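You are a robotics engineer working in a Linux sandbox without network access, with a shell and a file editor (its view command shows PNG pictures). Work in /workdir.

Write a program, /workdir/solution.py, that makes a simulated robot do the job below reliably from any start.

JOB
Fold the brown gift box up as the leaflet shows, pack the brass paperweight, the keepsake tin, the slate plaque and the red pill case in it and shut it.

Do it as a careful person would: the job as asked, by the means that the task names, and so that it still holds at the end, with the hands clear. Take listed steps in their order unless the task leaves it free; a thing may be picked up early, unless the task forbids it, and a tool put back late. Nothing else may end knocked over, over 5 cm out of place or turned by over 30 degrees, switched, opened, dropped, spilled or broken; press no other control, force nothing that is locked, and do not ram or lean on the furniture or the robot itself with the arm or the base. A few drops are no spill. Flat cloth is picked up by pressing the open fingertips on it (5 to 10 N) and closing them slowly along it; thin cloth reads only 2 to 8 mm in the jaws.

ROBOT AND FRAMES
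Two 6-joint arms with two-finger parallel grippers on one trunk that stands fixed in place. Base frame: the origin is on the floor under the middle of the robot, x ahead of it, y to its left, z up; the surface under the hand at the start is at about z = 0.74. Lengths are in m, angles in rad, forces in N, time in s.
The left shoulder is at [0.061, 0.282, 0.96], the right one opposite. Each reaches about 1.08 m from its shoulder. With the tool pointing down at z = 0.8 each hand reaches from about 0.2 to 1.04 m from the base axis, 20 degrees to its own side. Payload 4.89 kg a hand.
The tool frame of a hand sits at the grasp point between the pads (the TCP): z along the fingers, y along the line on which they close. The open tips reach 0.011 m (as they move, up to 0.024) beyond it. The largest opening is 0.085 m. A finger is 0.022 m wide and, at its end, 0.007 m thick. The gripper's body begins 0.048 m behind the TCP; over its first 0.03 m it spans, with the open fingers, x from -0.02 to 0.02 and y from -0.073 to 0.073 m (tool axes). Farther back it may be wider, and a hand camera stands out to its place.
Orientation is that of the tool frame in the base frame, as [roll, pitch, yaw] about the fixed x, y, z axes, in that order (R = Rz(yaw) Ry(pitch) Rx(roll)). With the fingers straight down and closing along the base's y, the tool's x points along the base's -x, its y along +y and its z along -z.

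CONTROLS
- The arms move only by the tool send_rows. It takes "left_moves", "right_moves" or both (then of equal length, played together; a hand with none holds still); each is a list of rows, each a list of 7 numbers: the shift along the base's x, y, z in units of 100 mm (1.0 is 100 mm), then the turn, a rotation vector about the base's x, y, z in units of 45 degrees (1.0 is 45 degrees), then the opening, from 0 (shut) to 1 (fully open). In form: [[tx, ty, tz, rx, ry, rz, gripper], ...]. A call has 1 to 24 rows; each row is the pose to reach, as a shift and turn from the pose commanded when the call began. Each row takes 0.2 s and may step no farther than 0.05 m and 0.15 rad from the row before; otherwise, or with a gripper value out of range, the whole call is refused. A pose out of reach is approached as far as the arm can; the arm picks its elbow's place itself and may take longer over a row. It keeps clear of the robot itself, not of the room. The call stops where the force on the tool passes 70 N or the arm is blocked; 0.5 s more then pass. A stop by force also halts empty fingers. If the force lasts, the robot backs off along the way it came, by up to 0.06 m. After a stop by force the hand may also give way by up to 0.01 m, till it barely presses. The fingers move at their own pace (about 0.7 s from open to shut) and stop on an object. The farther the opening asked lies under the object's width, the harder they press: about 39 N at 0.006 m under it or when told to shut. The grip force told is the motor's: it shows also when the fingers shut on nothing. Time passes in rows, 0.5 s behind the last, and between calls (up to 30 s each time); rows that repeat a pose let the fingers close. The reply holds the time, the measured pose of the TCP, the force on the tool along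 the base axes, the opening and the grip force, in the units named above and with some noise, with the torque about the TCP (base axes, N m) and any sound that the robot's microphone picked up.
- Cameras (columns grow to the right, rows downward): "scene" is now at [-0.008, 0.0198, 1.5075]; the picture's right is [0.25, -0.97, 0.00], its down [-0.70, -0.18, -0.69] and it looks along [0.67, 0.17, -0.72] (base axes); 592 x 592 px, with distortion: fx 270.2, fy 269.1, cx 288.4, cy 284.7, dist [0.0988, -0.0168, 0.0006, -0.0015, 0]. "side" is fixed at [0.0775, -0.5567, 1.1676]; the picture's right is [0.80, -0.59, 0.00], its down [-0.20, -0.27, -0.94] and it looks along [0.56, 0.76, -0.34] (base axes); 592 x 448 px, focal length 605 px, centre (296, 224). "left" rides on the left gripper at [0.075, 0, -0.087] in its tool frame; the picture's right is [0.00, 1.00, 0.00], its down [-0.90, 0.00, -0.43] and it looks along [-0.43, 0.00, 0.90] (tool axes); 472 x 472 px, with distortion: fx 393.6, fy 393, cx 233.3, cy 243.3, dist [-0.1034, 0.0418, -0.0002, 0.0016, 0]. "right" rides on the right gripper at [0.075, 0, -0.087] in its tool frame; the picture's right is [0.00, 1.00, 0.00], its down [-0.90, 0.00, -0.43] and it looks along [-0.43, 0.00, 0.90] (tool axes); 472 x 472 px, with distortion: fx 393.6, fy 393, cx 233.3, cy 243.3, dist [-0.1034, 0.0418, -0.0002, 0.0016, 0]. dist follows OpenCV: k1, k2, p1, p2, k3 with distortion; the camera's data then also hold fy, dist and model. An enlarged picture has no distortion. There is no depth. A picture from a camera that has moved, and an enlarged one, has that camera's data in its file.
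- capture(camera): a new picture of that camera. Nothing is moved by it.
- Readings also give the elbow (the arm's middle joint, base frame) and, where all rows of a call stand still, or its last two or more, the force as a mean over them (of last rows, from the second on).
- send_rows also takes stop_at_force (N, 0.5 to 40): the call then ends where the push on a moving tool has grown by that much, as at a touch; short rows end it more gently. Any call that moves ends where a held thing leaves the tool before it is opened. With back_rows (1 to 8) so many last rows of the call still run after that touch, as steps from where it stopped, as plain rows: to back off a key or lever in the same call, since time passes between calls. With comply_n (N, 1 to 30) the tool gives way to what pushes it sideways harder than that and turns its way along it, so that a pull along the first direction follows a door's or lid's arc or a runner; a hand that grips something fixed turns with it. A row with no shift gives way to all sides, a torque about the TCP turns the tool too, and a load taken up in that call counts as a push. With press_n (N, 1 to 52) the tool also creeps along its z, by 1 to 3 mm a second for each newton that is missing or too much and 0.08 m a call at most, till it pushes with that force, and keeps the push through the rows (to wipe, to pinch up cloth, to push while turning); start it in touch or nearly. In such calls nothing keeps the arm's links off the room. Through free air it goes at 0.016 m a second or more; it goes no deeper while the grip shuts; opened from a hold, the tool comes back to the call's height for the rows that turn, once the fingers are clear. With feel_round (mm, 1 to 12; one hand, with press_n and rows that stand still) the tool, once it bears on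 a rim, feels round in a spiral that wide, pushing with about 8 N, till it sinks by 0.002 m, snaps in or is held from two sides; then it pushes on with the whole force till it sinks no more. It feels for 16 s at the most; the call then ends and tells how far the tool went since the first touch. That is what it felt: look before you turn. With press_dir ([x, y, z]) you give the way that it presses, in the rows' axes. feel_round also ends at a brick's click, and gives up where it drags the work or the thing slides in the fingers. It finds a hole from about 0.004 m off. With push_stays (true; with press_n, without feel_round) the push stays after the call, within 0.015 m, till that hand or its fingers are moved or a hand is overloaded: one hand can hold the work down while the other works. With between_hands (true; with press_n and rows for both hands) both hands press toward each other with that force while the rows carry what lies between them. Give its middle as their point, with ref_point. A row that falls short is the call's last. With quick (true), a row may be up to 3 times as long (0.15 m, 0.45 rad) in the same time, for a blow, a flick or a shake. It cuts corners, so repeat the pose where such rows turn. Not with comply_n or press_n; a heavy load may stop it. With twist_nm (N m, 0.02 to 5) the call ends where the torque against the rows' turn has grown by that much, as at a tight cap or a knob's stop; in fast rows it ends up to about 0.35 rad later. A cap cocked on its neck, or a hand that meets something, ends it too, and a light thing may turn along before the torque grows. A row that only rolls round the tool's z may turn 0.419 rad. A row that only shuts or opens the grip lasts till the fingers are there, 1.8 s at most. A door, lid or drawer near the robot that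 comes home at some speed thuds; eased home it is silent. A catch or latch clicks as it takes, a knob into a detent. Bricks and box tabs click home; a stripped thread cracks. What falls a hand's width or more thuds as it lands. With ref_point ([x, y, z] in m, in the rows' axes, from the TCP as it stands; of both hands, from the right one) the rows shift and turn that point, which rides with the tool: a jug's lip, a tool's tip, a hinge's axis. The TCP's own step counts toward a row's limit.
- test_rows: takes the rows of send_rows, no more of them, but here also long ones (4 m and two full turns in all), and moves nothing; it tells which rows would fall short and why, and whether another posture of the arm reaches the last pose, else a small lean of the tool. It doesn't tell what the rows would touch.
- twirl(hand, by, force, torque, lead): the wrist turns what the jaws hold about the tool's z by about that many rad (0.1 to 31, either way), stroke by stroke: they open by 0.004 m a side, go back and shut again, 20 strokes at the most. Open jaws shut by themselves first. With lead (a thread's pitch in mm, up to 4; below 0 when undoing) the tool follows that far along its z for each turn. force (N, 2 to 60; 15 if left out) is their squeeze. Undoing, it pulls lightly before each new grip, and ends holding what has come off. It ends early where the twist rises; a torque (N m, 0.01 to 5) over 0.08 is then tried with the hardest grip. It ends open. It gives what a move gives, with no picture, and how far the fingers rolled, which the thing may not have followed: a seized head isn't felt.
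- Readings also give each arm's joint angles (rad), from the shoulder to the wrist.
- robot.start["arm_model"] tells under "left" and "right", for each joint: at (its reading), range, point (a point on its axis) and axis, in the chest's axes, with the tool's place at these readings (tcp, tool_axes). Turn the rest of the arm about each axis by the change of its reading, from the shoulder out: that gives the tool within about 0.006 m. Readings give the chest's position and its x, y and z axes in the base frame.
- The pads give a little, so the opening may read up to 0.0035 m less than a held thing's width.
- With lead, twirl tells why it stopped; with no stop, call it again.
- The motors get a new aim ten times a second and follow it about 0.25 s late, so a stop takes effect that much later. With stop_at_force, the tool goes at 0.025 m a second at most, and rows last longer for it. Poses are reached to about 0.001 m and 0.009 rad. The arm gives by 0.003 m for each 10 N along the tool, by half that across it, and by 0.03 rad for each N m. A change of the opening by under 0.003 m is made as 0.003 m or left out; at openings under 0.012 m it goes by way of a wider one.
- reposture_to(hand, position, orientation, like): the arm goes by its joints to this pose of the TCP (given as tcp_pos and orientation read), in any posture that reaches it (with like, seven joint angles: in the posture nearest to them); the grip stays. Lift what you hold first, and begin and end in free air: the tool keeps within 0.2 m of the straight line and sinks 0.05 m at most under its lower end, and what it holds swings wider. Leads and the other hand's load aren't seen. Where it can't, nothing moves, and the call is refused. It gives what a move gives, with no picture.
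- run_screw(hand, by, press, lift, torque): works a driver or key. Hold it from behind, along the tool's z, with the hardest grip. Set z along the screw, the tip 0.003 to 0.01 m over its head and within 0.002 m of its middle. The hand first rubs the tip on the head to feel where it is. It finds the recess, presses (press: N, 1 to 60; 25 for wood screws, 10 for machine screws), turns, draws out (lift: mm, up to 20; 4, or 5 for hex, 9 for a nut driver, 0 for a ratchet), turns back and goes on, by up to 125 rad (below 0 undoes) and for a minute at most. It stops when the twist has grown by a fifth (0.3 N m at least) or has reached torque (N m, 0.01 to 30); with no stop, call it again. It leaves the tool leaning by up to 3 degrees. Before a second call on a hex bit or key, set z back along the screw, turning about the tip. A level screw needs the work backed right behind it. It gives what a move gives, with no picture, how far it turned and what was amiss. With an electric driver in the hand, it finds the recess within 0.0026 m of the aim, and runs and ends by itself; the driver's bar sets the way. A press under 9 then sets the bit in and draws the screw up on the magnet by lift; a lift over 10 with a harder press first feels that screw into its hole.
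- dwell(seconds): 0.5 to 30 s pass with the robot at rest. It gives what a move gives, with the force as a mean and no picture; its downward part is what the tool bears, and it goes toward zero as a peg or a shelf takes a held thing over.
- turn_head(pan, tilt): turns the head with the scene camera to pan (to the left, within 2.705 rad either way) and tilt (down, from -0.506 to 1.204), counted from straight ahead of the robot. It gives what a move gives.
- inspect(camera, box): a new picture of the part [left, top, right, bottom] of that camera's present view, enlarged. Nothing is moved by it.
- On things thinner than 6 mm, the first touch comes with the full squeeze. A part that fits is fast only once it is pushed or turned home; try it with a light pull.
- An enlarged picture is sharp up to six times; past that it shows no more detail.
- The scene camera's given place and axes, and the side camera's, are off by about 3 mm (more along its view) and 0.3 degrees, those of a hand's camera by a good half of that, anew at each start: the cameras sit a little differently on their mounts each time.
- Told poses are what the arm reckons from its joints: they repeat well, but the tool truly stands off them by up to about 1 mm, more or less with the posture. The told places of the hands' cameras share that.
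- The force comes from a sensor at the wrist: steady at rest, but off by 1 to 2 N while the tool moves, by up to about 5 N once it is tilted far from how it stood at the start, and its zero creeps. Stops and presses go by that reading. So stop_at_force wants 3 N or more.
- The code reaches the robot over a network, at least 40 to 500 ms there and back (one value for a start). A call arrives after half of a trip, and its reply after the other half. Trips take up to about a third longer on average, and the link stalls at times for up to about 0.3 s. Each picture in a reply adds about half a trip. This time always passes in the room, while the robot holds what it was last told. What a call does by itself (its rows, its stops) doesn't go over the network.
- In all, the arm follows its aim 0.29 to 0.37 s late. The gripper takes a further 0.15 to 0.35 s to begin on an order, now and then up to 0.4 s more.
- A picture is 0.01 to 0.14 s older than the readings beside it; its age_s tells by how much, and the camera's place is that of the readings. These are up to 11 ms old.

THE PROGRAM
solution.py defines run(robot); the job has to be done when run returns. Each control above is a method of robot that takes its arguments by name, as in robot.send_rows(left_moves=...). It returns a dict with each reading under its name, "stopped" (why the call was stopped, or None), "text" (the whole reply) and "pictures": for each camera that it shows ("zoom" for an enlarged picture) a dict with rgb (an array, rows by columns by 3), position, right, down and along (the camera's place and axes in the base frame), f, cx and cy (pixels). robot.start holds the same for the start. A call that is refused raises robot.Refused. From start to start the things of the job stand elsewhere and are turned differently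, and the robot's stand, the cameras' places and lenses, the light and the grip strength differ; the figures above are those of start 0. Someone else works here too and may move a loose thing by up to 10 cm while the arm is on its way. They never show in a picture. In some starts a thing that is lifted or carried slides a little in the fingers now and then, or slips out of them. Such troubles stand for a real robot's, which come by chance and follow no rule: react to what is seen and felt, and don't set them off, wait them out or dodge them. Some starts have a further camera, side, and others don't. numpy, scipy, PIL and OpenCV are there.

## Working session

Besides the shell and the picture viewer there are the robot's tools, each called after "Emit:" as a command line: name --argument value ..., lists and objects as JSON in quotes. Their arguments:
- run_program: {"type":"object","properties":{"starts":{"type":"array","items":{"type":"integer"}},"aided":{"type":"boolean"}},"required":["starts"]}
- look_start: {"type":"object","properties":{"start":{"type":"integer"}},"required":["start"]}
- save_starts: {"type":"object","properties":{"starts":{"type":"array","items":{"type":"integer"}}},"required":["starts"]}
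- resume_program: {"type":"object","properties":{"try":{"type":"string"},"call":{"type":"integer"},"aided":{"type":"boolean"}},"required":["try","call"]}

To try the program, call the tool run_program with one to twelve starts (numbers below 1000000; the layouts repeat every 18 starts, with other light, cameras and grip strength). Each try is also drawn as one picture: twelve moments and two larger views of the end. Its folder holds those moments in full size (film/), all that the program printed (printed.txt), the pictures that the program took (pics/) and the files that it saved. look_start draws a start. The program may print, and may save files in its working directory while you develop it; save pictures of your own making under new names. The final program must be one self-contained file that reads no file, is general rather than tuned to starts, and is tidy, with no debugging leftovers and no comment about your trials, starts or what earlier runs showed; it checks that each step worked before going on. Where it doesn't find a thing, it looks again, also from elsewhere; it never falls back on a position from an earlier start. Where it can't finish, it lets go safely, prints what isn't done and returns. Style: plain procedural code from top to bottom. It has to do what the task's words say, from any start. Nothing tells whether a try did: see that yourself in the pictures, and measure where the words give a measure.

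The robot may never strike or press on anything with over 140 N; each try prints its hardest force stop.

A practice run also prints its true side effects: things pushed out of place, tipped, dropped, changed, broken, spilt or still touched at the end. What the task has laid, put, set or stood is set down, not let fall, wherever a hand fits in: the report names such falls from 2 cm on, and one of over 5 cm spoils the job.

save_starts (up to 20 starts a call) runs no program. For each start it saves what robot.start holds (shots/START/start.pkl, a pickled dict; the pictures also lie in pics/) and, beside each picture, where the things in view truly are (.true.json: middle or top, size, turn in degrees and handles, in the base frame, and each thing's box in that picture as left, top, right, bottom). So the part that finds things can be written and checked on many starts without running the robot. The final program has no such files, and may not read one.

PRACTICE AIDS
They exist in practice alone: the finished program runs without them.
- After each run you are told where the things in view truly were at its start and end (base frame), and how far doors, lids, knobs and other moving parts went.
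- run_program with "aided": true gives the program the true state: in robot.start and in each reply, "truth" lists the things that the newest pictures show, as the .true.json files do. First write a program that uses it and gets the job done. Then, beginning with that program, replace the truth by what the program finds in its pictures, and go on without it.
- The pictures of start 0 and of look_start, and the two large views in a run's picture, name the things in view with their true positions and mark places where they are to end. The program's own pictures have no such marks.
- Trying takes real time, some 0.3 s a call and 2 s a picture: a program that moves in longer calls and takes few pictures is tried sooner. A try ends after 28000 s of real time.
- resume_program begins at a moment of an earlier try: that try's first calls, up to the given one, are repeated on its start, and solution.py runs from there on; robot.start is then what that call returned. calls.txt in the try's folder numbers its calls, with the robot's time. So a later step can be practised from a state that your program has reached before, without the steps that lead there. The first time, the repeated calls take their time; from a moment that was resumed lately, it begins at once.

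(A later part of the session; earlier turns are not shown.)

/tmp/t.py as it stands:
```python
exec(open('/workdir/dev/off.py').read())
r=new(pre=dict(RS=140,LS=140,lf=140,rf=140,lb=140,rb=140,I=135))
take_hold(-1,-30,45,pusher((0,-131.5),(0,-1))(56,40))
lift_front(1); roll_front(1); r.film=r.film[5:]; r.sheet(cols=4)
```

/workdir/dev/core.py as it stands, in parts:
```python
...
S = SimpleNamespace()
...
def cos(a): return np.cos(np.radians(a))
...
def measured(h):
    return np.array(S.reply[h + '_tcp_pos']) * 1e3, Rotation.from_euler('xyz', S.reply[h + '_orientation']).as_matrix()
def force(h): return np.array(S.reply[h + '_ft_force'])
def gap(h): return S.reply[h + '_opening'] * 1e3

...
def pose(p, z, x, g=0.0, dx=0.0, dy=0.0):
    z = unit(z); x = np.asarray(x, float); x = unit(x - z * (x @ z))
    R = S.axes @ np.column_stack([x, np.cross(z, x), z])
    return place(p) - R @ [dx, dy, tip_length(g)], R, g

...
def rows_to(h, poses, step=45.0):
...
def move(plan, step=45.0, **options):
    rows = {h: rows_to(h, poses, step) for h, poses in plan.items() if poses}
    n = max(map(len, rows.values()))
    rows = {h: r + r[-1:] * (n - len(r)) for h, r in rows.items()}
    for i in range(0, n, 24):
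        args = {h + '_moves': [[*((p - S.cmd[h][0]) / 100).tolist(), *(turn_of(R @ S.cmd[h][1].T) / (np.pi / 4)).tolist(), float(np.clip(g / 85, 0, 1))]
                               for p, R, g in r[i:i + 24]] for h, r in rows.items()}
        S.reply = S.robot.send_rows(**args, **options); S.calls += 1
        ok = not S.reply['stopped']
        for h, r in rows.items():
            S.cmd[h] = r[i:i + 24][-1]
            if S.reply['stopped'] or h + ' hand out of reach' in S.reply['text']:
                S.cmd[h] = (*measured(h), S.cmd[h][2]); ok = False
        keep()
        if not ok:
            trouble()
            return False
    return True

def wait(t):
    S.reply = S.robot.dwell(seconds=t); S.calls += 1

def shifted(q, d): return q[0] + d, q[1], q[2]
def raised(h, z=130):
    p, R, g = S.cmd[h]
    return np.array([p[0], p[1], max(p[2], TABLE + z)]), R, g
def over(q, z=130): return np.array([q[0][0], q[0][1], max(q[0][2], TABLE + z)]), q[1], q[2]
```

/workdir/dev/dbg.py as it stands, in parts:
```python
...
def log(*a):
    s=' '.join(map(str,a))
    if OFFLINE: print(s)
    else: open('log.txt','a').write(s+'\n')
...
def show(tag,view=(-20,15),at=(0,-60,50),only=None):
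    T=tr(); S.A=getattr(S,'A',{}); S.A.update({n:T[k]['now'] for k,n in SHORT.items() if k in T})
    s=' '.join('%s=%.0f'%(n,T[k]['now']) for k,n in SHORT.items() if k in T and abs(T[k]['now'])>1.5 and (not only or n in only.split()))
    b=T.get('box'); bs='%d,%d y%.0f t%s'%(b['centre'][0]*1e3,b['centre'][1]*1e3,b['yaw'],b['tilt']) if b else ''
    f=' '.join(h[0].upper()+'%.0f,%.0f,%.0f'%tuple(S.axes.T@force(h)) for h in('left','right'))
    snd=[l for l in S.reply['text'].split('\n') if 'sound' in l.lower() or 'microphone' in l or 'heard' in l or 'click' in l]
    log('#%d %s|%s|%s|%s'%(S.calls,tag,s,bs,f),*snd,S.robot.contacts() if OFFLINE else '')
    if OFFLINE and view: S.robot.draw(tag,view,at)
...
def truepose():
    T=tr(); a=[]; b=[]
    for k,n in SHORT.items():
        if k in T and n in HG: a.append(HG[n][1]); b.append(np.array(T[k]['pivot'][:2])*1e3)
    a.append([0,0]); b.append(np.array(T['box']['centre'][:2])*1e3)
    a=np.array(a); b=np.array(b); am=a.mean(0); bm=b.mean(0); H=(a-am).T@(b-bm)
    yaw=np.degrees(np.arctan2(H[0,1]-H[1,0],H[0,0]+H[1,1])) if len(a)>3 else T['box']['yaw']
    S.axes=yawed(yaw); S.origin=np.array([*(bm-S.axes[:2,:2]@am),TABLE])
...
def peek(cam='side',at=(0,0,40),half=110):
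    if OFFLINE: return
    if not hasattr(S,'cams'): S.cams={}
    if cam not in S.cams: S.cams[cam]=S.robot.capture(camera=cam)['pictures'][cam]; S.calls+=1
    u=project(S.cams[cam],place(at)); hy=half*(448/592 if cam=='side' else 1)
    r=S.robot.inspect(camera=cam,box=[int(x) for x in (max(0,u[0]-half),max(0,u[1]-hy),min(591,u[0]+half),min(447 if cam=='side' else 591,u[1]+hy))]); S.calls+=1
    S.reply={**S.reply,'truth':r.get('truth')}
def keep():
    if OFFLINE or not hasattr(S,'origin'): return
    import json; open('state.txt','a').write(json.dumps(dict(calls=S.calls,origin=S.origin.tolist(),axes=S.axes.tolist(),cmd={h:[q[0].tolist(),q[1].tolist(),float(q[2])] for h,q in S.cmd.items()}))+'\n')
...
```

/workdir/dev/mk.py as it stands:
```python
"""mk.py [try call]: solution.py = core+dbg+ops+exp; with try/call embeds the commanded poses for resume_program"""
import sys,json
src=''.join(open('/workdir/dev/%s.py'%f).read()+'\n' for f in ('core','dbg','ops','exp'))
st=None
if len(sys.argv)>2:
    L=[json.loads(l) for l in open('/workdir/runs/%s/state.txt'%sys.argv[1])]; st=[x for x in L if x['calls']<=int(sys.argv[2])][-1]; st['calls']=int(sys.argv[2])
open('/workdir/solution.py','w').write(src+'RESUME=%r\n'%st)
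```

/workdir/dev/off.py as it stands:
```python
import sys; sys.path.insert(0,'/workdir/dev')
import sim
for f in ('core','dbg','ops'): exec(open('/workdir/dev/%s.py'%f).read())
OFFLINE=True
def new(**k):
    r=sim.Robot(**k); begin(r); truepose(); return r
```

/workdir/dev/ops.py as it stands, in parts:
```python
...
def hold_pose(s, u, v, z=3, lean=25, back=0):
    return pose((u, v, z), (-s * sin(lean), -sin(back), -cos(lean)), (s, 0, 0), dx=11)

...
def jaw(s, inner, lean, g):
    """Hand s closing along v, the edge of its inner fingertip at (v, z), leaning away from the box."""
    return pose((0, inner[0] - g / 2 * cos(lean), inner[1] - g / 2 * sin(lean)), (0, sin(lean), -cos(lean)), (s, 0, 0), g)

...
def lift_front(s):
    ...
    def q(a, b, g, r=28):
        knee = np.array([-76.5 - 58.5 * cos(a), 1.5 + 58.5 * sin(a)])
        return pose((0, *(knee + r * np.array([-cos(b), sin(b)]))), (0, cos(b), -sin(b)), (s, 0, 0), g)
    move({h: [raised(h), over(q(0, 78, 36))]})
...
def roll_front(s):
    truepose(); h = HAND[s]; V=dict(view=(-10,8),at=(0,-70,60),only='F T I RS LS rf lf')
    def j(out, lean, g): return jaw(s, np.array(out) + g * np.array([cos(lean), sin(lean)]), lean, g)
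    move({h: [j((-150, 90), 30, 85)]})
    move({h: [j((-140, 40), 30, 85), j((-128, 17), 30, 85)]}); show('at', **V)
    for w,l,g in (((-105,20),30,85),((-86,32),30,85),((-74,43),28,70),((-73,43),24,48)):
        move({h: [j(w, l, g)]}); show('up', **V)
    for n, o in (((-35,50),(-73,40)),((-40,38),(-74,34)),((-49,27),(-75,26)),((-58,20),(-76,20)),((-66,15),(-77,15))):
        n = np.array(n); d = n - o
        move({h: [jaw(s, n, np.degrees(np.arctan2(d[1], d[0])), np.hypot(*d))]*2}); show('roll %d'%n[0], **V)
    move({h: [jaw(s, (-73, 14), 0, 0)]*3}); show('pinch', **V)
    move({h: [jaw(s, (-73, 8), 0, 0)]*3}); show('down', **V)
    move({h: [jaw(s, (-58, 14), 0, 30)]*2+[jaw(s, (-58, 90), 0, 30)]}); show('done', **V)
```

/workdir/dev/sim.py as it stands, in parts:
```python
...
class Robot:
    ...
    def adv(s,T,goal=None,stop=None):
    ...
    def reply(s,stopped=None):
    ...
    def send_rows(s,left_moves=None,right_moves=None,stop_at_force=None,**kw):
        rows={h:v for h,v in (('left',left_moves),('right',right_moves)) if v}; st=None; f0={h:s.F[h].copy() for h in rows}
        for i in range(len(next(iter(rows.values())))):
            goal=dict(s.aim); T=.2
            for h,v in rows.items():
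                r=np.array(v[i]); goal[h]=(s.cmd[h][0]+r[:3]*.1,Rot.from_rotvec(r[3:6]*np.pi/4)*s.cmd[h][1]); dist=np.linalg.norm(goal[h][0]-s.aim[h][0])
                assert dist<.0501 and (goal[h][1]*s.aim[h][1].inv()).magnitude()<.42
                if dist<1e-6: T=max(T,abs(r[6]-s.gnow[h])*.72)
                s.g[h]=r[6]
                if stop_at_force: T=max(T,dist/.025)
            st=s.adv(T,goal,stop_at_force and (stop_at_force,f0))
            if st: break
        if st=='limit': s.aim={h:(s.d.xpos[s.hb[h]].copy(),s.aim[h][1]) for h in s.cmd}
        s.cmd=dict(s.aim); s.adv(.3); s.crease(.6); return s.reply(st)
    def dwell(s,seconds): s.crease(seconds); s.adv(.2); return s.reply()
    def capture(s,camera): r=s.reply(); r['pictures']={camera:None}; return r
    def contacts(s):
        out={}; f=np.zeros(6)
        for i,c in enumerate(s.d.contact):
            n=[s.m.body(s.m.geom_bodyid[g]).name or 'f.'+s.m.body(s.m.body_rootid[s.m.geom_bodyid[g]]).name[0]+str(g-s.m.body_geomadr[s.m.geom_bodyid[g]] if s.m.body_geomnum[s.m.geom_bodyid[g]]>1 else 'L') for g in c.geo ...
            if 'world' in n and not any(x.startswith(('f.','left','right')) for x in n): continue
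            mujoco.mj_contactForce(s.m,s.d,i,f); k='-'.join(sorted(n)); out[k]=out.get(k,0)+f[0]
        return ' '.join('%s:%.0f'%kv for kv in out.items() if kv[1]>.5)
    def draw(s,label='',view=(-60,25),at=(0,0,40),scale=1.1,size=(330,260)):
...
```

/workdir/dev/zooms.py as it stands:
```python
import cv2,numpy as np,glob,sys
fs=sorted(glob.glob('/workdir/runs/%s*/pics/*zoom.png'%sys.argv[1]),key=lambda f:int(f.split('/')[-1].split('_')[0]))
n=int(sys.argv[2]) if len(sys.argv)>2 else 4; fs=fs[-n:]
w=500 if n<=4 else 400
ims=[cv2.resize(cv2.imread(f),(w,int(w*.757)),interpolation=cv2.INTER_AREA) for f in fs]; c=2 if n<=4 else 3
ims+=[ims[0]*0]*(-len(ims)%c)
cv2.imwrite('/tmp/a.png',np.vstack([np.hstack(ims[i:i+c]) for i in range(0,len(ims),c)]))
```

View /tmp/a.png

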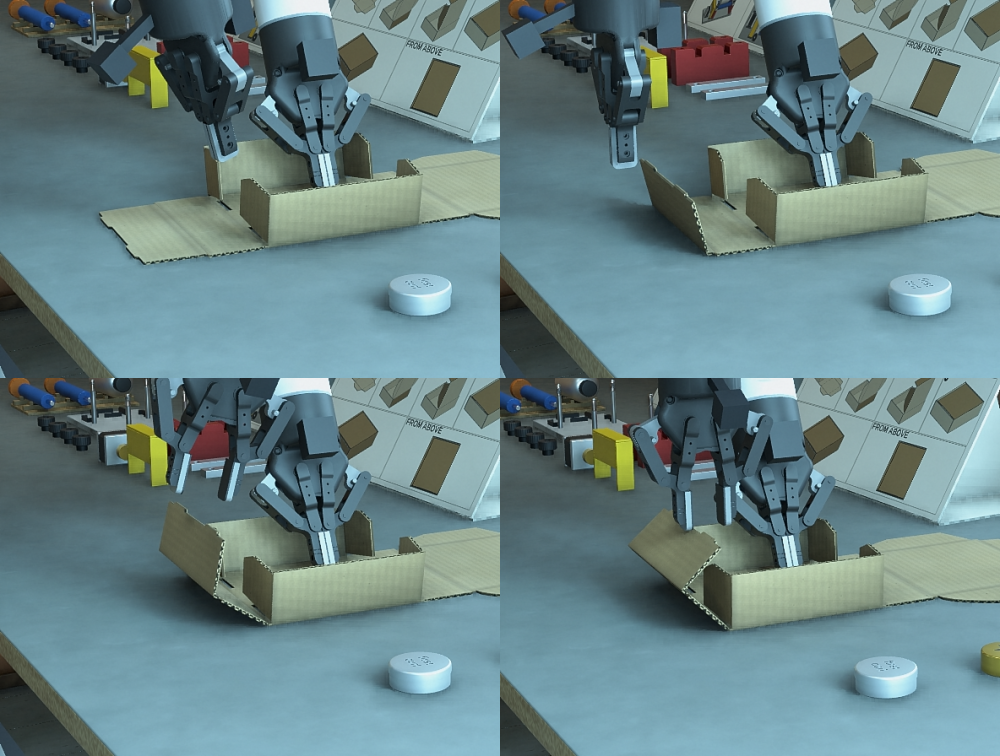

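```bash
cd /workdir
python3 - <<'E'
s=open('/workdir/dev/sim.py').read()
s=s.replace("""            st=s.adv(T,goal,stop_at_force and (stop_at_force,f0))
""","""            st=s.adv(T,goal,stop_at_force and (stop_at_force,f0)); s.clear()
""")
s=s.replace("    def dwell(s","""    def clear(s):
        m=s.m; G={h:[g for g in range(m.ngeom) if m.body_rootid[m.geom_bodyid[g]]==s.hb[h]] for h in s.hb}
        d=min(mujoco.mj_geomDistance(m,s.d,a,b,.06,None) for a in G['left'] for b in G['right'])*1e3; s.near=min(getattr(s,'near',60),d)
    def dwell(s""")
s=s.replace("""        return ' '.join('%s:%.0f'%kv for kv in out.items() if kv[1]>.5)""","""        n=getattr(s,'near',60); s.near=60
        return ' '.join('%s:%.0f'%kv for kv in out.items() if kv[1]>.5)+(' NEAR %.0f'%n if n<45 else '')""")
open('/workdir/dev/sim.py','w').write(s)
s=open('/workdir/dev/ops.py').read()
s=s.replace("return pose((0, inner[0] - g / 2 * cos(lean)","return pose((s * 25, inner[0] - g / 2 * cos(lean)").replace("return pose((0, *(knee","return pose((s * 25, *(knee")
s=s.replace("(((-105,20),30,85),((-86,32),30,85),((-74,43),28,70),((-73,43),24,48))","(((-105,20),30,85),((-86,32),35,85),((-74,45),45,85),((-74,45),45,42))")
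s=s.replace("(((-35,50),(-73,40)),((-40,38),(-74,34)),((-49,27),(-75,26)),((-58,20),(-76,20)),((-66,15),(-77,15)))","(((-43,60),(-73,44)),((-46,46),(-73,39)),((-52,35),(-74,32)),((-59,26),(-76,24)),((-66,18),(-77,17)))")
s=s.replace("jaw(s, (-73, 14), 0, 0)","jaw(s, (-73, 16), 0, 0)").replace("jaw(s, (-73, 8), 0, 0)","jaw(s, (-73, 9), 0, 0)")
s=s.replace("move({h: [jaw(s, (-58, 14), 0, 30)]*2+[jaw(s, (-58, 90), 0, 30)]}); show('done', **V)","move({h: [jaw(s, (-58, 14), 0, 30)]*2}); show('open', **V)")
open('/workdir/dev/ops.py','w').write(s)
E
sed -i 's/take_hold(-1,-30,45/take_hold(-1,-40,30/; s/RS=140,LS=140/RS=133,LS=133/; s/I=135/I=116/' /tmp/t.py; python3 /tmp/t.py | cut -c1-190
```

```text
#7 grip|I=77 RS=80 LS=80 rf=84 lf=84|529,99 y-90 t0|L-0,2,28 R0,-0,0 box-f.l0:28 I-f.r0:27
#8 lifted|F=75 T=-3 I=38 RS=80 LS=80 rf=87 lf=87|530,99 y-90 t0|L0,2,28 R0,-5,-3 box-f.l0:28 I-f.r0:26
#11 rest|F=39 I=69 RS=80 LS=80 rf=85 lf=85|530,99 y-90 t0|L0,2,28 R0,0,0 box-f.l0:28
#13 at|F=40 I=70 RS=80 LS=80 rf=84 lf=84|529,99 y-90 t0|L0,1,28 R0,0,0 box-f.l0:28
#14 up|F=46 I=70 RS=80 LS=80 rf=84 lf=84|529,99 y-90 t0|L0,1,28 R-0,-0,-0 box-f.l0:28 T-f.r0:1
#15 up|F=70 I=70 RS=80 LS=80 rf=86 lf=86|530,99 y-90 t0|L0,1,28 R0,-6,-3 box-f.l0:28 F-f.r0:6
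#16 up|F=90 I=70 RS=80 LS=80 rf=90 lf=90|530,99 y-89 t0|L1,2,28 R0,-6,-3 box-f.l0:28 F-rf:1 F-lf:1 F-f.r0:6
#17 up|F=90 I=71 RS=80 LS=80 rf=91 lf=91|530,99 y-89 t0|L1,2,28 R0,-6,-3 box-f.l0:28 F-rf:1 F-lf:1 F-f.r0:5
#18 roll -43|F=91 T=3 I=87 RS=79 LS=79 rf=95 lf=95|531,98 y-89 t0|L2,3,28 R1,-5,3 box-f.l0:28 F-rf:2 F-lf:2 F-f.r0:4 I-f.r0:2
#19 roll -46|F=91 T=7 I=109 RS=81 LS=81 rf=96 lf=96|531,98 y-89 t0|L1,3,28 R1,-5,9 box-f.l0:28 F-rf:3 F-lf:3 F-f.r0:5 I-f.r0:5
#20 roll -52|F=90 T=9 I=128 RS=82 LS=82 rf=90 lf=90|531,98 y-89 t0|L1,3,28 R0,-3,13 box-f.l0:28 F-rf:2 T-rf:7 I-rf:9 F-lf:2 T-lf:7 I-lf:9 F-f.r0:7 I-f.r0:9
#21 roll -59|F=90 T=24 I=128 RS=83 LS=83 rf=90 lf=90|531,98 y-89 t0|L1,3,28 R0,3,22 box-f.l0:28 F-rf:3 T-rf:29 I-rf:35 F-lf:3 T-lf:30 I-lf:35 F-f.r0:8 I-f.r0:17
#22 roll -66|F=90 T=47 I=126 RS=85 LS=85 rf=90 lf=90|531,98 y-89 t0|L1,3,28 R0,4,9 box-f.l0:28 F-rf:4 T-rf:27 I-rf:24 F-lf:4 T-lf:27 I-lf:24 F-f.r0:4 I-f.r0:10
#23 pinch|F=90 T=52 I=127 RS=85 LS=85 rf=90 lf=90|531,98 y-89 t0|L1,2,28 R0,3,12 box-f.l0:29 F-rf:10 T-rf:11 I-rf:26 F-lf:12 T-lf:11 I-lf:26 F-f.r0:38 I-f.r0:45
#24 down|F=90 T=53 I=127 RS=86 LS=86 rf=90 lf=90|531,98 y-89 t0|L1,2,28 R-0,3,30 box-f.l0:28 F-rf:11 T-rf:5 I-rf:22 F-lf:11 T-lf:4 I-lf:22 F-f.r0:38 I-f.r0:43
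#25 open|F=89 T=43 I=122 RS=86 LS=86 rf=90 lf=90|531,98 y-89 t0|L1,2,28 R-0,3,0 box-f.l0:28 F-rf:3 I-rf:3 F-lf:3 I-lf:2 I-f.r0:3
```

```bash
cd /workdir/runs/021_start2; tail -5 printed.txt | cut -c1-600; tail -6 calls.txt | cut -c1-300; ls film | tail -5; python3 -c "
import cv2,numpy as np
a=cv2.imread('film.png'); print(a.shape); cv2.imwrite('/tmp/a.png',a[400:])"
```

```text
78 194.6 s send_rows
79 196.1 s send_rows
80 197.6 s send_rows
81 199.7 s send_rows
82 201.5 s send_rows
83 201.7 s inspect
07_117s.png
08_143s.png
09_160s.png
10_188s.png
11_202s.png
(1000, 1280, 3)
```

View /tmp/a.png

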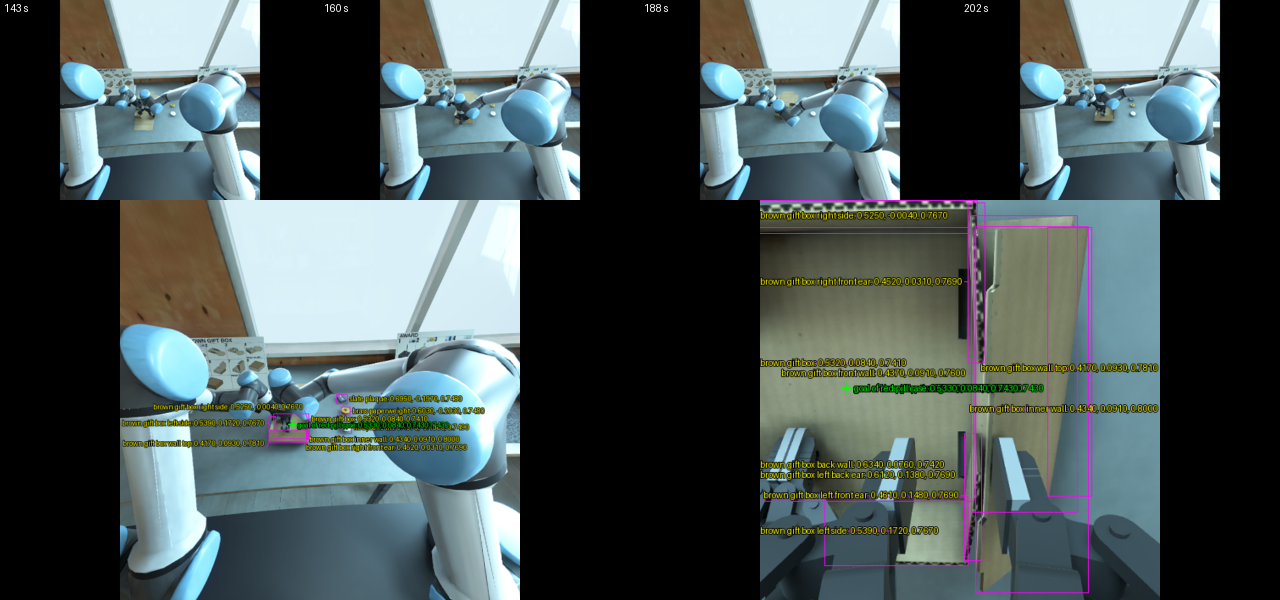

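```bash
cd /workdir
cat > dev/exp.py <<'E'
def main():
    roll_front(1); peek(at=(0,-60,30))
E
sed -i "s/show('pinch', \*\*V)/show('pinch', **V); log(gap(h)); peek(at=(0,-70,30),half=60)/" dev/ops.py
python3 dev/mk.py 021_start2 68; sed -n 66,70p runs/021_start2/calls.txt
```

```text
66 177.4 s send_rows
67 178.4 s send_rows
68 178.6 s inspect
69 180.8 s send_rows
70 182.3 s send_rows
```

Emit:
resume_program --try "021_start2" --call 68 --aided true

```text
start 2: the program ran to its end; ended at 202 s after 17 calls; force stops 0; side effects: gift box is still touched; gift box inner is still touched; picture: runs/022_start2/film.png
truly, at the start (base frame, m): brown gift box middle [0.534, 0.083, 0.741], turned -95.0 degrees; brass paperweight middle [0.603, -0.203, 0.748], turned 76.0 degrees; brown gift box inside top [0.536, 0.082, 0.743], turned -95.0 degrees; keepsake tin middle [0.497, -0.188, 0.749], turned -98.0 degrees; slate plaque middle [0.695, -0.197, 0.748], turned -159.0 degrees; red pill case middle [0.77, -0.308, 0.748], turned -66.0 degrees; brown gift box left back ear middle [0.644, 0.186, 0.741], turned to 0.0 degrees (shut 90.0, open 0.0); brown gift box left lid wing middle [0.744, 0.167, 0.741], turned to 0.0 degrees (shut 90.0, open 0.0); brown gift box back wall middle [0.636, 0.074, 0.741], turned to -0.0 degrees (shut 90.0, open 0.0); brown gift box lid middle [0.732, 0.066, 0.741], turned to 0.0 degrees (shut 90.0, open 0.0); blue column middle [0.598, -0.51, 0.767], turned -90.0 degrees; brown gift box left side middle [0.543, 0.194, 0.741], turned to -0.0 degrees (shut 90.0, open 0.0); brown gift box lid flap middle [0.825, 0.059, 0.741], turned to 0.0 degrees (shut 90.0, open 0.0); gold star middle [0.488, -0.53,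 0.77], turned -90.0 degrees; brown gift box right lid wing middle [0.727, -0.035, 0.741], turned to 0.0 degrees (shut 90.0, open 0.0); brown gift box right back ear middle [0.626, -0.037, 0.741], turned to 0.0 degrees (shut 90.0, open 0.0)
truly, at the end (base frame, m): brown gift box middle [0.537, 0.082, 0.741], turned -95.0 degrees; brass paperweight middle [0.603, -0.203, 0.748], turned 76.0 degrees; brown gift box inside top [0.539, 0.082, 0.743], turned -95.0 degrees; keepsake tin middle [0.497, -0.188, 0.749], turned -98.0 degrees; slate plaque middle [0.695, -0.197, 0.748], turned -159.0 degrees; red pill case middle [0.77, -0.308, 0.748], turned -66.0 degrees; brown gift box inner wall middle [0.473, 0.088, 0.773], turned to 117.2 degrees (shut 90.0, open 0.0); brown gift box front wall middle [0.461, 0.089, 0.767], turned to 89.6 degrees (shut 90.0, open 0.0); brown gift box wall top middle [0.463, 0.088, 0.795], turned to 45.5 degrees (shut 90.0, open 0.0); brown gift box right front ear middle [0.459, 0.03, 0.768], turned to 89.6 degrees (shut 90.0, open 0.0); brown gift box left back ear middle [0.618, 0.135, 0.768], turned to 84.3 degrees (shut 90.0, open 0.0); brown gift box left side middle [0.544, 0.17, 0.767], turned to 87.8 degrees (shut 90.0, open 0.0); brown gift box back wall middle [0.639, 0.074, 0.741], turned to 0.0 degrees (shut 90.0, open 0.0); brown gift box right side middle [0.53, -0.005, 0.767], turned to 87.7 degrees (shut 90.0, open 0.0); brown gift box right back ear middle [0.608, 0.017, 0.768], turned to 85.3 degrees (shut 90.0, open 0.0); brown gift box lid middle [0.736, 0.066, 0.741], turned to -0.0 degrees (shut 90.0, open 0.0)
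truly, parts that move: brown gift box left back ear turns from 90 (shut) to 0 (open) degrees: 0 at the start, -27.9 to 144.1 on the way, 84.3 at the end; brown gift box left lid wing turns from 90 (shut) to 0 (open) degrees: 0 at the start, 0 to 0 on the way, 0 at the end; brown gift box back wall turns from 90 (shut) to 0 (open) degrees: -0 at the start, -0 to 0.1 on the way, 0 at the end; brown gift box lid turns from 90 (shut) to 0 (open) degrees: 0 at the start, 0 to 0 on the way, -0 at the end; brown gift box left side turns from 90 (shut) to 0 (open) degrees: -0 at the start, -0 to 146.6 on the way, 87.8 at the end; brown gift box lid flap turns from 90 (shut) to 0 (open) degrees: 0 at the start, 0 to 0 on the way, 0 at the end; brown gift box right lid wing turns from 90 (shut) to 0 (open) degrees: 0 at the start, 0 to 0 on the way, 0 at the end; brown gift box right back ear turns from 90 (shut) to 0 (open) degrees: 0 at the start, -27.5 to 145.7 on the way, 85.3 at the end
```

```bash
cd /workdir; cut -c1-200 runs/022_start2/log.txt; python3 dev/zooms.py 022 2; python3 -c "
import cv2,numpy as np
a=cv2.imread('/workdir/runs/022_start2/film.png'); b=cv2.imread('/tmp/a.png'); c=a[600:,760:1160]; cv2.imwrite('/tmp/a.png',np.hstack([b,cv2.resize(c,(378,378))]))"
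```

```text
#70 at|F=35 I=69 RS=79 LS=80 rf=85 lf=85|536,83 y-94 t0|L-0,-1,27 R1,0,0 
#71 up|F=47 I=69 RS=79 LS=80 rf=85 lf=85|536,83 y-94 t0|L-1,-1,27 R1,-1,-0 
#72 up|F=73 I=69 RS=79 LS=80 rf=86 lf=86|536,83 y-94 t0|L-1,-1,27 R1,-3,-2 
#73 up|F=90 I=69 RS=79 LS=80 rf=90 lf=90|537,83 y-94 t0|L-0,2,27 R1,-6,-4 
  !! 74 stopped in row 1 (right hand): the held thing left the tool; the commanded pose is now the measured one 
#74 up|F=90 I=74 RS=79 LS=80 rf=90 lf=90|537,83 y-93 t0|L-2,-2,6 R1,-2,0 
#75 roll -43|F=84 T=3 I=91 RS=79 LS=80 rf=88 lf=88|544,83 y-93 t0|L-1,-1,2 R0,-1,1 
#76 roll -46|F=90 T=6 I=108 RS=82 LS=81 rf=90 lf=90|544,83 y-93 t0|L-1,-1,2 R1,-0,6 
#77 roll -52|F=90 T=11 I=110 RS=82 LS=82 rf=90 lf=90|544,83 y-93 t0|L-1,-2,2 R4,7,20 
#78 roll -59|F=90 T=17 I=113 RS=83 LS=83 rf=90 lf=90|544,83 y-93 t0|L-1,-2,2 R6,12,32 
#79 roll -66|F=89 T=32 I=114 RS=85 LS=85 rf=90 lf=90|542,83 y-94 t0|L0,-2,2 R4,15,35 
#80 pinch|F=90 T=48 I=116 RS=87 LS=87 rf=90 lf=90|540,82 y-94 t0|L1,-3,3 R0,11,22 
16.0
#83 down|F=90 T=59 I=120 RS=88 LS=88 rf=90 lf=90|538,82 y-95 t0|L-0,-2,2 R2,-1,22 
#84 open|F=90 T=46 I=117 RS=88 LS=88 rf=90 lf=90|537,82 y-95 t0|L-0,-3,2 R-0,2,0 
```

View /tmp/a.png

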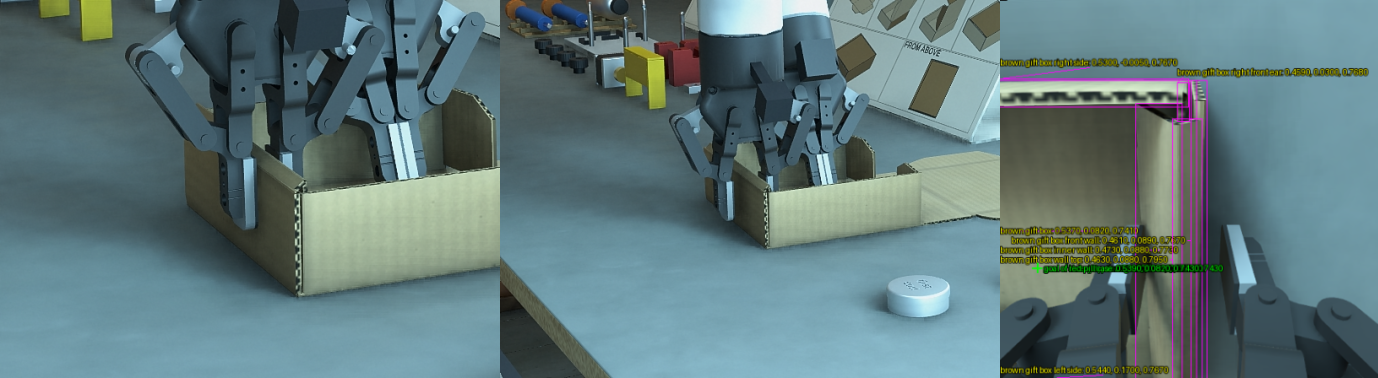

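```bash
cd /workdir
python3 - <<'E'
s=open('/workdir/dev/dbg.py').read()
s=s.replace("snd=[l for l in S.reply['text'].split('\\n') if 'sound' in l.lower() or 'microphone' in l or 'heard' in l or 'click' in l]","snd=S.snd; S.snd=[]")
s=s.replace("def keep():\n","S.snd=[]\ndef keep():\n    S.snd+=[l for l in S.reply['text'].split('\\n') if any(w in l.lower() for w in ('sound','microphone','heard','click','thud'))]\n")
open('/workdir/dev/dbg.py','w').write(s)
E
cat > dev/exp.py <<'E'
def main():
    V=dict(only='F T I RS LS'); log(S.reply['text'])
    truepose()
    q=lambda z: hold_pose(-1,-50,-71.5,z,lean=22)
    move({'right':[jaw(1,(-68.8,14),0,13)]*3}); show('loose',**V); log(gap('right'),S.reply['right_finger_force'])
    move({'left':[raised('left',100),over(q(60),100),q(62)]}); show('above',**V)
    for z in (54,51,48,45,42,39,36):
        move({'left':[q(z)]},step=3); show('press %d'%z,**V)
        if force('left')[2]>48: break
    log(S.reply['text']); peek(at=(0,-70,30),half=60)
    move({'left':[q(70)]}); show('off',**V)
    move({'right':[jaw(1,(-50,14),0,45)]*3}); show('open',**V)
E
python3 dev/mk.py 022_start2 83
```

```text
(no output)
```

Emit:
resume_program --try "022_start2" --call 83 --aided true

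```text
start 2: the program ran to its end; ended at 216 s after 13 calls; force stops 0; side effects: gift box front is still touched; gift box inner is still touched; picture: runs/023_start2/film.png
truly, at the start (base frame, m): brown gift box middle [0.534, 0.083, 0.741], turned -95.0 degrees; brass paperweight middle [0.603, -0.203, 0.748], turned 76.0 degrees; brown gift box inside top [0.536, 0.082, 0.743], turned -95.0 degrees; keepsake tin middle [0.497, -0.188, 0.749], turned -98.0 degrees; slate plaque middle [0.695, -0.197, 0.748], turned -159.0 degrees; red pill case middle [0.77, -0.308, 0.748], turned -66.0 degrees; brown gift box left back ear middle [0.644, 0.186, 0.741], turned to 0.0 degrees (shut 90.0, open 0.0); brown gift box left lid wing middle [0.744, 0.167, 0.741], turned to 0.0 degrees (shut 90.0, open 0.0); brown gift box back wall middle [0.636, 0.074, 0.741], turned to -0.0 degrees (shut 90.0, open 0.0); brown gift box lid middle [0.732, 0.066, 0.741], turned to 0.0 degrees (shut 90.0, open 0.0); blue column middle [0.598, -0.51, 0.767], turned -90.0 degrees; brown gift box left side middle [0.543, 0.194, 0.741], turned to -0.0 degrees (shut 90.0, open 0.0); brown gift box lid flap middle [0.825, 0.059, 0.741], turned to 0.0 degrees (shut 90.0, open 0.0); gold star middle [0.488, -0.53, 0.77], turned -90.0 degrees; brown gift box right lid wing middle [0.727, -0.035, 0.741], turned to 0.0 degrees (shut 90.0, open 0.0); brown gift box right back ear middle [0.626, -0.037, 0.741], turned to 0.0 degrees (shut 90.0, open 0.0)
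truly, at the end (base frame, m): brown gift box middle [0.525, 0.084, 0.741], turned -95.0 degrees; brass paperweight middle [0.603, -0.203, 0.748], turned 76.0 degrees; brown gift box inside top [0.526, 0.084, 0.743], turned -95.0 degrees; keepsake tin middle [0.497, -0.188, 0.749], turned -98.0 degrees; slate plaque middle [0.695, -0.197, 0.748], turned -159.0 degrees; red pill case middle [0.77, -0.308, 0.748], turned -66.0 degrees; brown gift box inner wall middle [0.467, 0.089, 0.782], turned to 97.7 degrees (shut 90.0, open 0.0); brown gift box front wall middle [0.446, 0.09, 0.767], turned to 85.1 degrees (shut 90.0, open 0.0); brown gift box right front ear middle [0.447, 0.032, 0.768], turned to 89.1 degrees (shut 90.0, open 0.0); brown gift box wall top middle [0.446, 0.09, 0.795], turned to 36.7 degrees (shut 90.0, open 0.0); brown gift box right side middle [0.518, -0.003, 0.767], turned to 87.8 degrees (shut 90.0, open 0.0); brown gift box left side middle [0.532, 0.171, 0.767], turned to 87.8 degrees (shut 90.0, open 0.0); brown gift box right back ear middle [0.595, 0.019, 0.768], turned to 85.2 degrees (shut 90.0, open 0.0); brown gift box left back ear middle [0.605, 0.137, 0.768], turned to 84.2 degrees (shut 90.0, open 0.0); brown gift box back wall middle [0.627, 0.076, 0.741], turned to -0.0 degrees (shut 90.0, open 0.0); brown gift box lid middle [0.723, 0.068, 0.741], turned to -0.0 degrees (shut 90.0, open 0.0)
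truly, parts that move: brown gift box left back ear turns from 90 (shut) to 0 (open) degrees: 0 at the start, 0 to 84.5 on the way, 84.2 at the end; brown gift box left lid wing turns from 90 (shut) to 0 (open) degrees: 0 at the start, 0 to 0 on the way, 0 at the end; brown gift box back wall turns from 90 (shut) to 0 (open) degrees: -0 at the start, -0.2 to -0 on the way, -0 at the end; brown gift box lid turns from 90 (shut) to 0 (open) degrees: 0 at the start, 0 to 0 on the way, -0 at the end; brown gift box left side turns from 90 (shut) to 0 (open) degrees: -0 at the start, -0 to 87.9 on the way, 87.8 at the end; brown gift box lid flap turns from 90 (shut) to 0 (open) degrees: 0 at the start, 0 to 0 on the way, 0 at the end; brown gift box right lid wing turns from 90 (shut) to 0 (open) degrees: 0 at the start, 0 to 0 on the way, 0 at the end; brown gift box right back ear turns from 90 (shut) to 0 (open) degrees: 0 at the start, 0 to 85.5 on the way, 85.2 at the end
```

```bash
cd /workdir; cut -c1-250 runs/023_start2/log.txt | grep -v -E "^(left|right|chest|head|clock)"
```

```text
#84 loose|F=90 T=53 I=120 RS=88 LS=88|535,82 y-95 t0|L-0,-3,2 R-0,2,1 
14.0 0.9
#85 above|F=90 T=50 I=121 RS=88 LS=88|534,83 y-94 t0|L-0,-1,-0 R0,-0,-0 
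#86 press 54|F=90 T=50 I=122 RS=88 LS=88|534,83 y-94 t0|L-0,-2,-0 R0,-1,0 
#87 press 51|F=90 T=50 I=122 RS=88 LS=88|534,83 y-94 t0|L0,-1,0 R0,-0,0 
#88 press 48|F=90 T=50 I=122 RS=88 LS=88|534,83 y-94 t0|L-0,-1,0 R0,-0,0 
#89 press 45|F=90 T=50 I=122 RS=88 LS=88|534,83 y-94 t0|L0,-1,-0 R0,-0,0 
#90 press 42|F=90 T=50 I=122 RS=88 LS=88|534,83 y-94 t0|L0,-0,1 R0,-0,0 
#91 press 39|F=90 T=50 I=121 RS=88 LS=88|534,84 y-94 t0|L-0,-0,0 R0,-1,0 
#92 press 36|F=90 T=50 I=121 RS=88 LS=88|534,84 y-94 t0|L-0,1,6 R0,-1,0 
#95 off|F=90 T=50 I=121 RS=88 LS=88|534,84 y-94 t0|L-0,-1,-1 R0,-0,0 
#96 open|F=85 T=37 I=98 RS=88 LS=88|525,84 y-95 t0|L-0,-1,-1 R1,-0,0 
```

```bash
cd /workdir; cat runs/023_start2/log.txt | grep -E "^(left|right)_(tcp|ori|open)" ; tail -1 runs/023_start2/state.txt | cut -c1-200;  python3 dev/zooms.py 023 1
```

```text
left_tcp_pos: [0.5669, 0.1218, 0.7689]
left_orientation: [3.128, 0.44, 1.486]
left_opening: 0.0
right_tcp_pos: [0.4625, 0.0648, 0.7832]
right_orientation: [-3.136, 0.007, -1.644]
right_opening: 0.0094
left_tcp_pos: [0.4737, 0.1365, 0.8166]
left_orientation: [3.129, 0.387, 1.491]
left_opening: 0.0
right_tcp_pos: [0.4611, 0.0632, 0.7789]
right_orientation: [-3.138, -0.002, -1.644]
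right_opening: 0.0144
{"calls": 96, "origin": [537.6, 82.2, 740.0], "axes": [[-0.07636341836613414, 0.9970800511169796, 0.0], [-0.9970800511169796, -0.07636341836613414, -0.0], [-0.0, 0.0, 1.0]], "cmd": {"right": [[463.402
```

View /tmp/a.png

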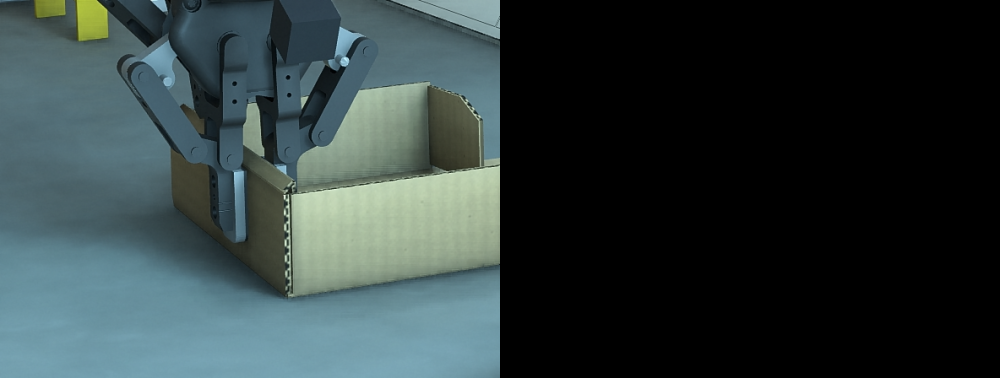

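```bash
cd /workdir; sed -n '/press 36/,/#95/p' runs/023_start2/log.txt | cut -c1-400; python3 -c "
import cv2,numpy as np,glob
fs=sorted(glob.glob('/workdir/runs/023_start2/film/*.png')); print(fs[-4:]); a=cv2.imread(fs[-3]); print(a.shape); cv2.imwrite('/tmp/a.png',cv2.resize(a[220:400,150:420],None,fx=2.5,fy=2.5))"
```

```text
#92 press 36|F=90 T=50 I=121 RS=88 LS=88|534,84 y-94 t0|L-0,1,6 R0,-1,0 
clock: 212.0
left_tcp_pos: [0.4737, 0.1365, 0.8166]
left_orientation: [3.129, 0.387, 1.491]
left_ft_force: [1.0, 0.1, 6.0]
left_torque: [-0.07, -0.12, 0.09]
left_opening: 0.0
left_finger_force: 15.7
left_joint angles: [0.134, 0.302, 0.0, 2.264, 2.602, 1.185, -1.506]
left_elbow: [0.1841, 0.396, 1.3658]
right_tcp_pos: [0.4611, 0.0632, 0.7789]
right_orientation: [-3.138, -0.002, -1.644]
right_ft_force: [-1.4, 0.0, 0.1]
right_torque: [0.0, 0.03, 0.06]
right_opening: 0.0144
right_finger_force: 3.4
right_joint angles: [0.665, 0.616, 0.0, 1.773, 2.389, 1.574, -0.834]
right_elbow: [0.2489, -0.2631, 1.3069]
left joints allow a turn about the tool's z of: [1.396, -4.538]
chest position: [-0.0001, 0.0002, 0.9601]
chest axes: [[1.0, 0.0, 0.0001], [0.0, 1.0, 0.0], [-0.0001, 0.0, 1.0]]
head pan, tilt: [-0.051, 0.789]
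#95 off|F=90 T=50 I=121 RS=88 LS=88|534,84 y-94 t0|L-0,-1,-1 R0,-0,0 
['/workdir/runs/023_start2/film/08_211s.png', '/workdir/runs/023_start2/film/09_211s.png', '/workdir/runs/023_start2/film/10_216s.png', '/workdir/runs/023_start2/film/11_216s.png']
(400, 640, 3)
```

View /tmp/a.png

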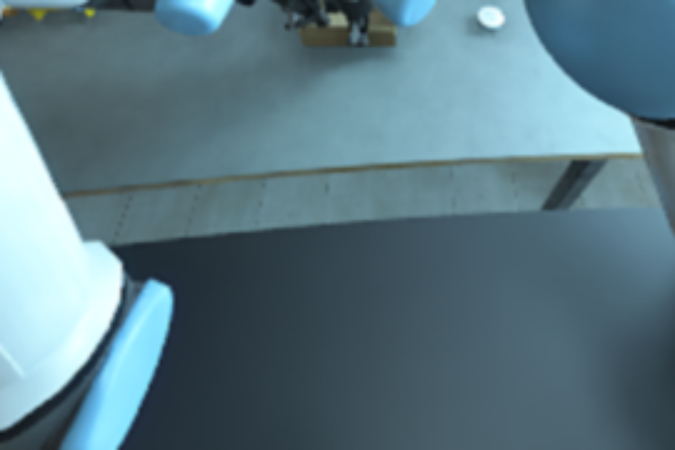

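```bash
cd /workdir; python3 - <<'E'
s=open('/workdir/dev/core.py').read()
s=s.replace("""    rows = {h: rows_to(h, poses, step) for h, poses in plan.items() if poses}
""","""    for h in plan:
        if np.linalg.norm(measured(h)[0] - S.cmd[h][0]) > 2.5 + 0.6 * np.linalg.norm(force(h)):
            S.cmd[h] = (*measured(h), S.cmd[h][2])
    rows = {h: rows_to(h, poses, step) for h, poses in plan.items() if poses}
""")
s=s.replace("""        for h, r in rows.items():
            S.cmd[h] = r[i:i + 24][-1]
            if""","""        S.cmd.update({h: r[i:i + 24][-1] for h, r in rows.items()})
        for h in S.cmd:
            if""")
open('/workdir/dev/core.py','w').write(s)
E
sed -i "s/; log(S.reply\['text'\])$//; s/log(S.reply\['text'\]); peek/peek/" dev/exp.py
python3 dev/mk.py 022_start2 83
```

```text
(no output)
```

Emit:
resume_program --try "022_start2" --call 83 --aided true

```text
start 2: the program ran to its end; ended at 216 s after 13 calls; force stops 0; side effects: gift box front is still touched; gift box inner is still touched; picture: runs/024_start2/film.png
truly, at the start (base frame, m): brown gift box middle [0.534, 0.083, 0.741], turned -95.0 degrees; brass paperweight middle [0.603, -0.203, 0.748], turned 76.0 degrees; brown gift box inside top [0.536, 0.082, 0.743], turned -95.0 degrees; keepsake tin middle [0.497, -0.188, 0.749], turned -98.0 degrees; slate plaque middle [0.695, -0.197, 0.748], turned -159.0 degrees; red pill case middle [0.77, -0.308, 0.748], turned -66.0 degrees; brown gift box left back ear middle [0.644, 0.186, 0.741], turned to 0.0 degrees (shut 90.0, open 0.0); brown gift box left lid wing middle [0.744, 0.167, 0.741], turned to 0.0 degrees (shut 90.0, open 0.0); brown gift box back wall middle [0.636, 0.074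, 0.741], turned to -0.0 degrees (shut 90.0, open 0.0); brown gift box lid middle [0.732, 0.066, 0.741], turned to 0.0 degrees (shut 90.0, open 0.0); blue column middle [0.598, -0.51, 0.767], turned -90.0 degrees; brown gift box left side middle [0.543, 0.194, 0.741], turned to -0.0 degrees (shut 90.0, open 0.0); brown gift box lid flap middle [0.825, 0.059, 0.741], turned to 0.0 degrees (shut 90.0, open 0.0); gold star middle [0.488, -0.53, 0.77], turned -90.0 degrees; brown gift box right lid wing middle [0.727, -0.035, 0.741], turned to 0.0 degrees (shut 90.0, open 0.0); brown gift box right back ear middle [0.626, -0.037, 0.741], turned to 0.0 degrees (shut 90.0, open 0.0)
truly, at the end (base frame, m): brown gift box middle [0.524, 0.085, 0.742], turned -94.0 degrees; brass paperweight middle [0.603, -0.203, 0.748], turned 76.0 degrees; brown gift box inside top [0.525, 0.085, 0.743], turned -94.0 degrees; keepsake tin middle [0.497, -0.188, 0.749], turned -98.0 degrees; slate plaque middle [0.695, -0.197, 0.748], turned -159.0 degrees; red pill case middle [0.77, -0.308, 0.748], turned -66.0 degrees; brown gift box inner wall middle [0.466, 0.089, 0.781], turned to 91.1 degrees (shut 90.0, open 0.0); brown gift box front wall middle [0.445, 0.091, 0.767], turned to 85.1 degrees (shut 90.0, open 0.0); brown gift box right front ear middle [0.446, 0.033, 0.768], turned to 89.2 degrees (shut 90.0, open 0.0); brown gift box wall top middle [0.445, 0.091, 0.795], turned to 45.5 degrees (shut 90.0, open 0.0); brown gift box right side middle [0.518, -0.002, 0.767], turned to 88.2 degrees (shut 90.0, open 0.0); brown gift box left side middle [0.53, 0.173, 0.767], turned to 88.2 degrees (shut 90.0, open 0.0); brown gift box right back ear middle [0.595, 0.022, 0.768],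 turned to 85.2 degrees (shut 90.0, open 0.0); brown gift box left back ear middle [0.604, 0.139, 0.768], turned to 84.2 degrees (shut 90.0, open 0.0); brown gift box back wall middle [0.626, 0.079, 0.741], turned to -0.0 degrees (shut 90.0, open 0.0); brown gift box lid middle [0.723, 0.072, 0.741], turned to 0.0 degrees (shut 90.0, open 0.0)
truly, parts that move: brown gift box left back ear turns from 90 (shut) to 0 (open) degrees: 0 at the start, 0 to 84.3 on the way, 84.2 at the end; brown gift box left lid wing turns from 90 (shut) to 0 (open) degrees: 0 at the start, 0 to 0 on the way, 0 at the end; brown gift box back wall turns from 90 (shut) to 0 (open) degrees: -0 at the start, -0.1 to -0 on the way, -0 at the end; brown gift box lid turns from 90 (shut) to 0 (open) degrees: 0 at the start, 0 to 0.1 on the way, 0 at the end; brown gift box left side turns from 90 (shut) to 0 (open) degrees: -0 at the start, -0 to 88.3 on the way, 88.2 at the end; brown gift box lid flap turns from 90 (shut) to 0 (open) degrees: 0 at the start, 0 to 0 on the way, 0 at the end; brown gift box right lid wing turns from 90 (shut) to 0 (open) degrees: 0 at the start, 0 to 0 on the way, 0 at the end; brown gift box right back ear turns from 90 (shut) to 0 (open) degrees: 0 at the start, 0 to 85.3 on the way, 85.2 at the end
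```

```bash
cd /workdir; cut -c1-250 runs/024_start2/log.txt
```

```text
#84 loose|F=90 T=53 I=120 RS=88 LS=88|535,82 y-95 t0|L-0,-3,2 R-0,2,1 
14.0 0.9
#85 above|F=90 T=50 I=122 RS=88 LS=88|534,83 y-94 t0|L-0,-1,-0 R0,-0,0 
#86 press 54|F=90 T=50 I=121 RS=88 LS=88|534,83 y-94 t0|L0,-1,6 R0,-0,0 
#87 press 51|F=90 T=53 I=120 RS=88 LS=88|534,83 y-94 t0|L0,-1,12 R0,-1,0 
#88 press 48|F=90 T=58 I=114 RS=88 LS=88|534,83 y-94 t0|L0,-1,16 R0,-1,0 
#89 press 45|F=90 T=65 I=108 RS=88 LS=88|533,87 y-92 t0|L-1,-0,12 R0,-2,0 
#90 press 42|F=90 T=70 I=105 RS=88 LS=88|533,87 y-92 t0|L-3,-1,19 R1,-1,1 
#91 press 39|F=90 T=70 I=105 RS=88 LS=88|533,87 y-92 t0|L-3,-2,26 R0,-1,0 
#92 press 36|F=90 T=70 I=104 RS=88 LS=88|533,86 y-92 t0|L-3,-3,34 R0,-1,0 
#95 off|F=90 T=63 I=111 RS=88 LS=88|534,86 y-93 t0|L0,-1,-0 R0,0,1 
#96 open|F=85 T=46 I=91 RS=88 LS=88|524,85 y-94 t0|L0,-1,-1 R0,0,0 
```

```bash
cd /workdir; cat > dev/exp.py <<'E'
def main():
    V=dict(only='F T I RS LS')
    p,R,g=S.cmd['right']
    move({'right':[(p,R,0)]*3}); show('shut',**V); log(gap('right'),S.reply['right_finger_force'])
    wait(2); show('wait',**V)
    for i in range(5):
        if force('left')[2]>46: break
        move({'left':[shifted(S.cmd['left'],[0,0,-3])]},step=3); show('press',**V)
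    move({'left':[shifted(S.cmd['left'],[0,0,40])]}); show('off',**V)
    move({'right':[(p,R,30)]*3}); show('open',**V); peek(at=(0,-70,30),half=60)
E
python3 dev/mk.py 024_start2 91
```

```text
(no output)
```

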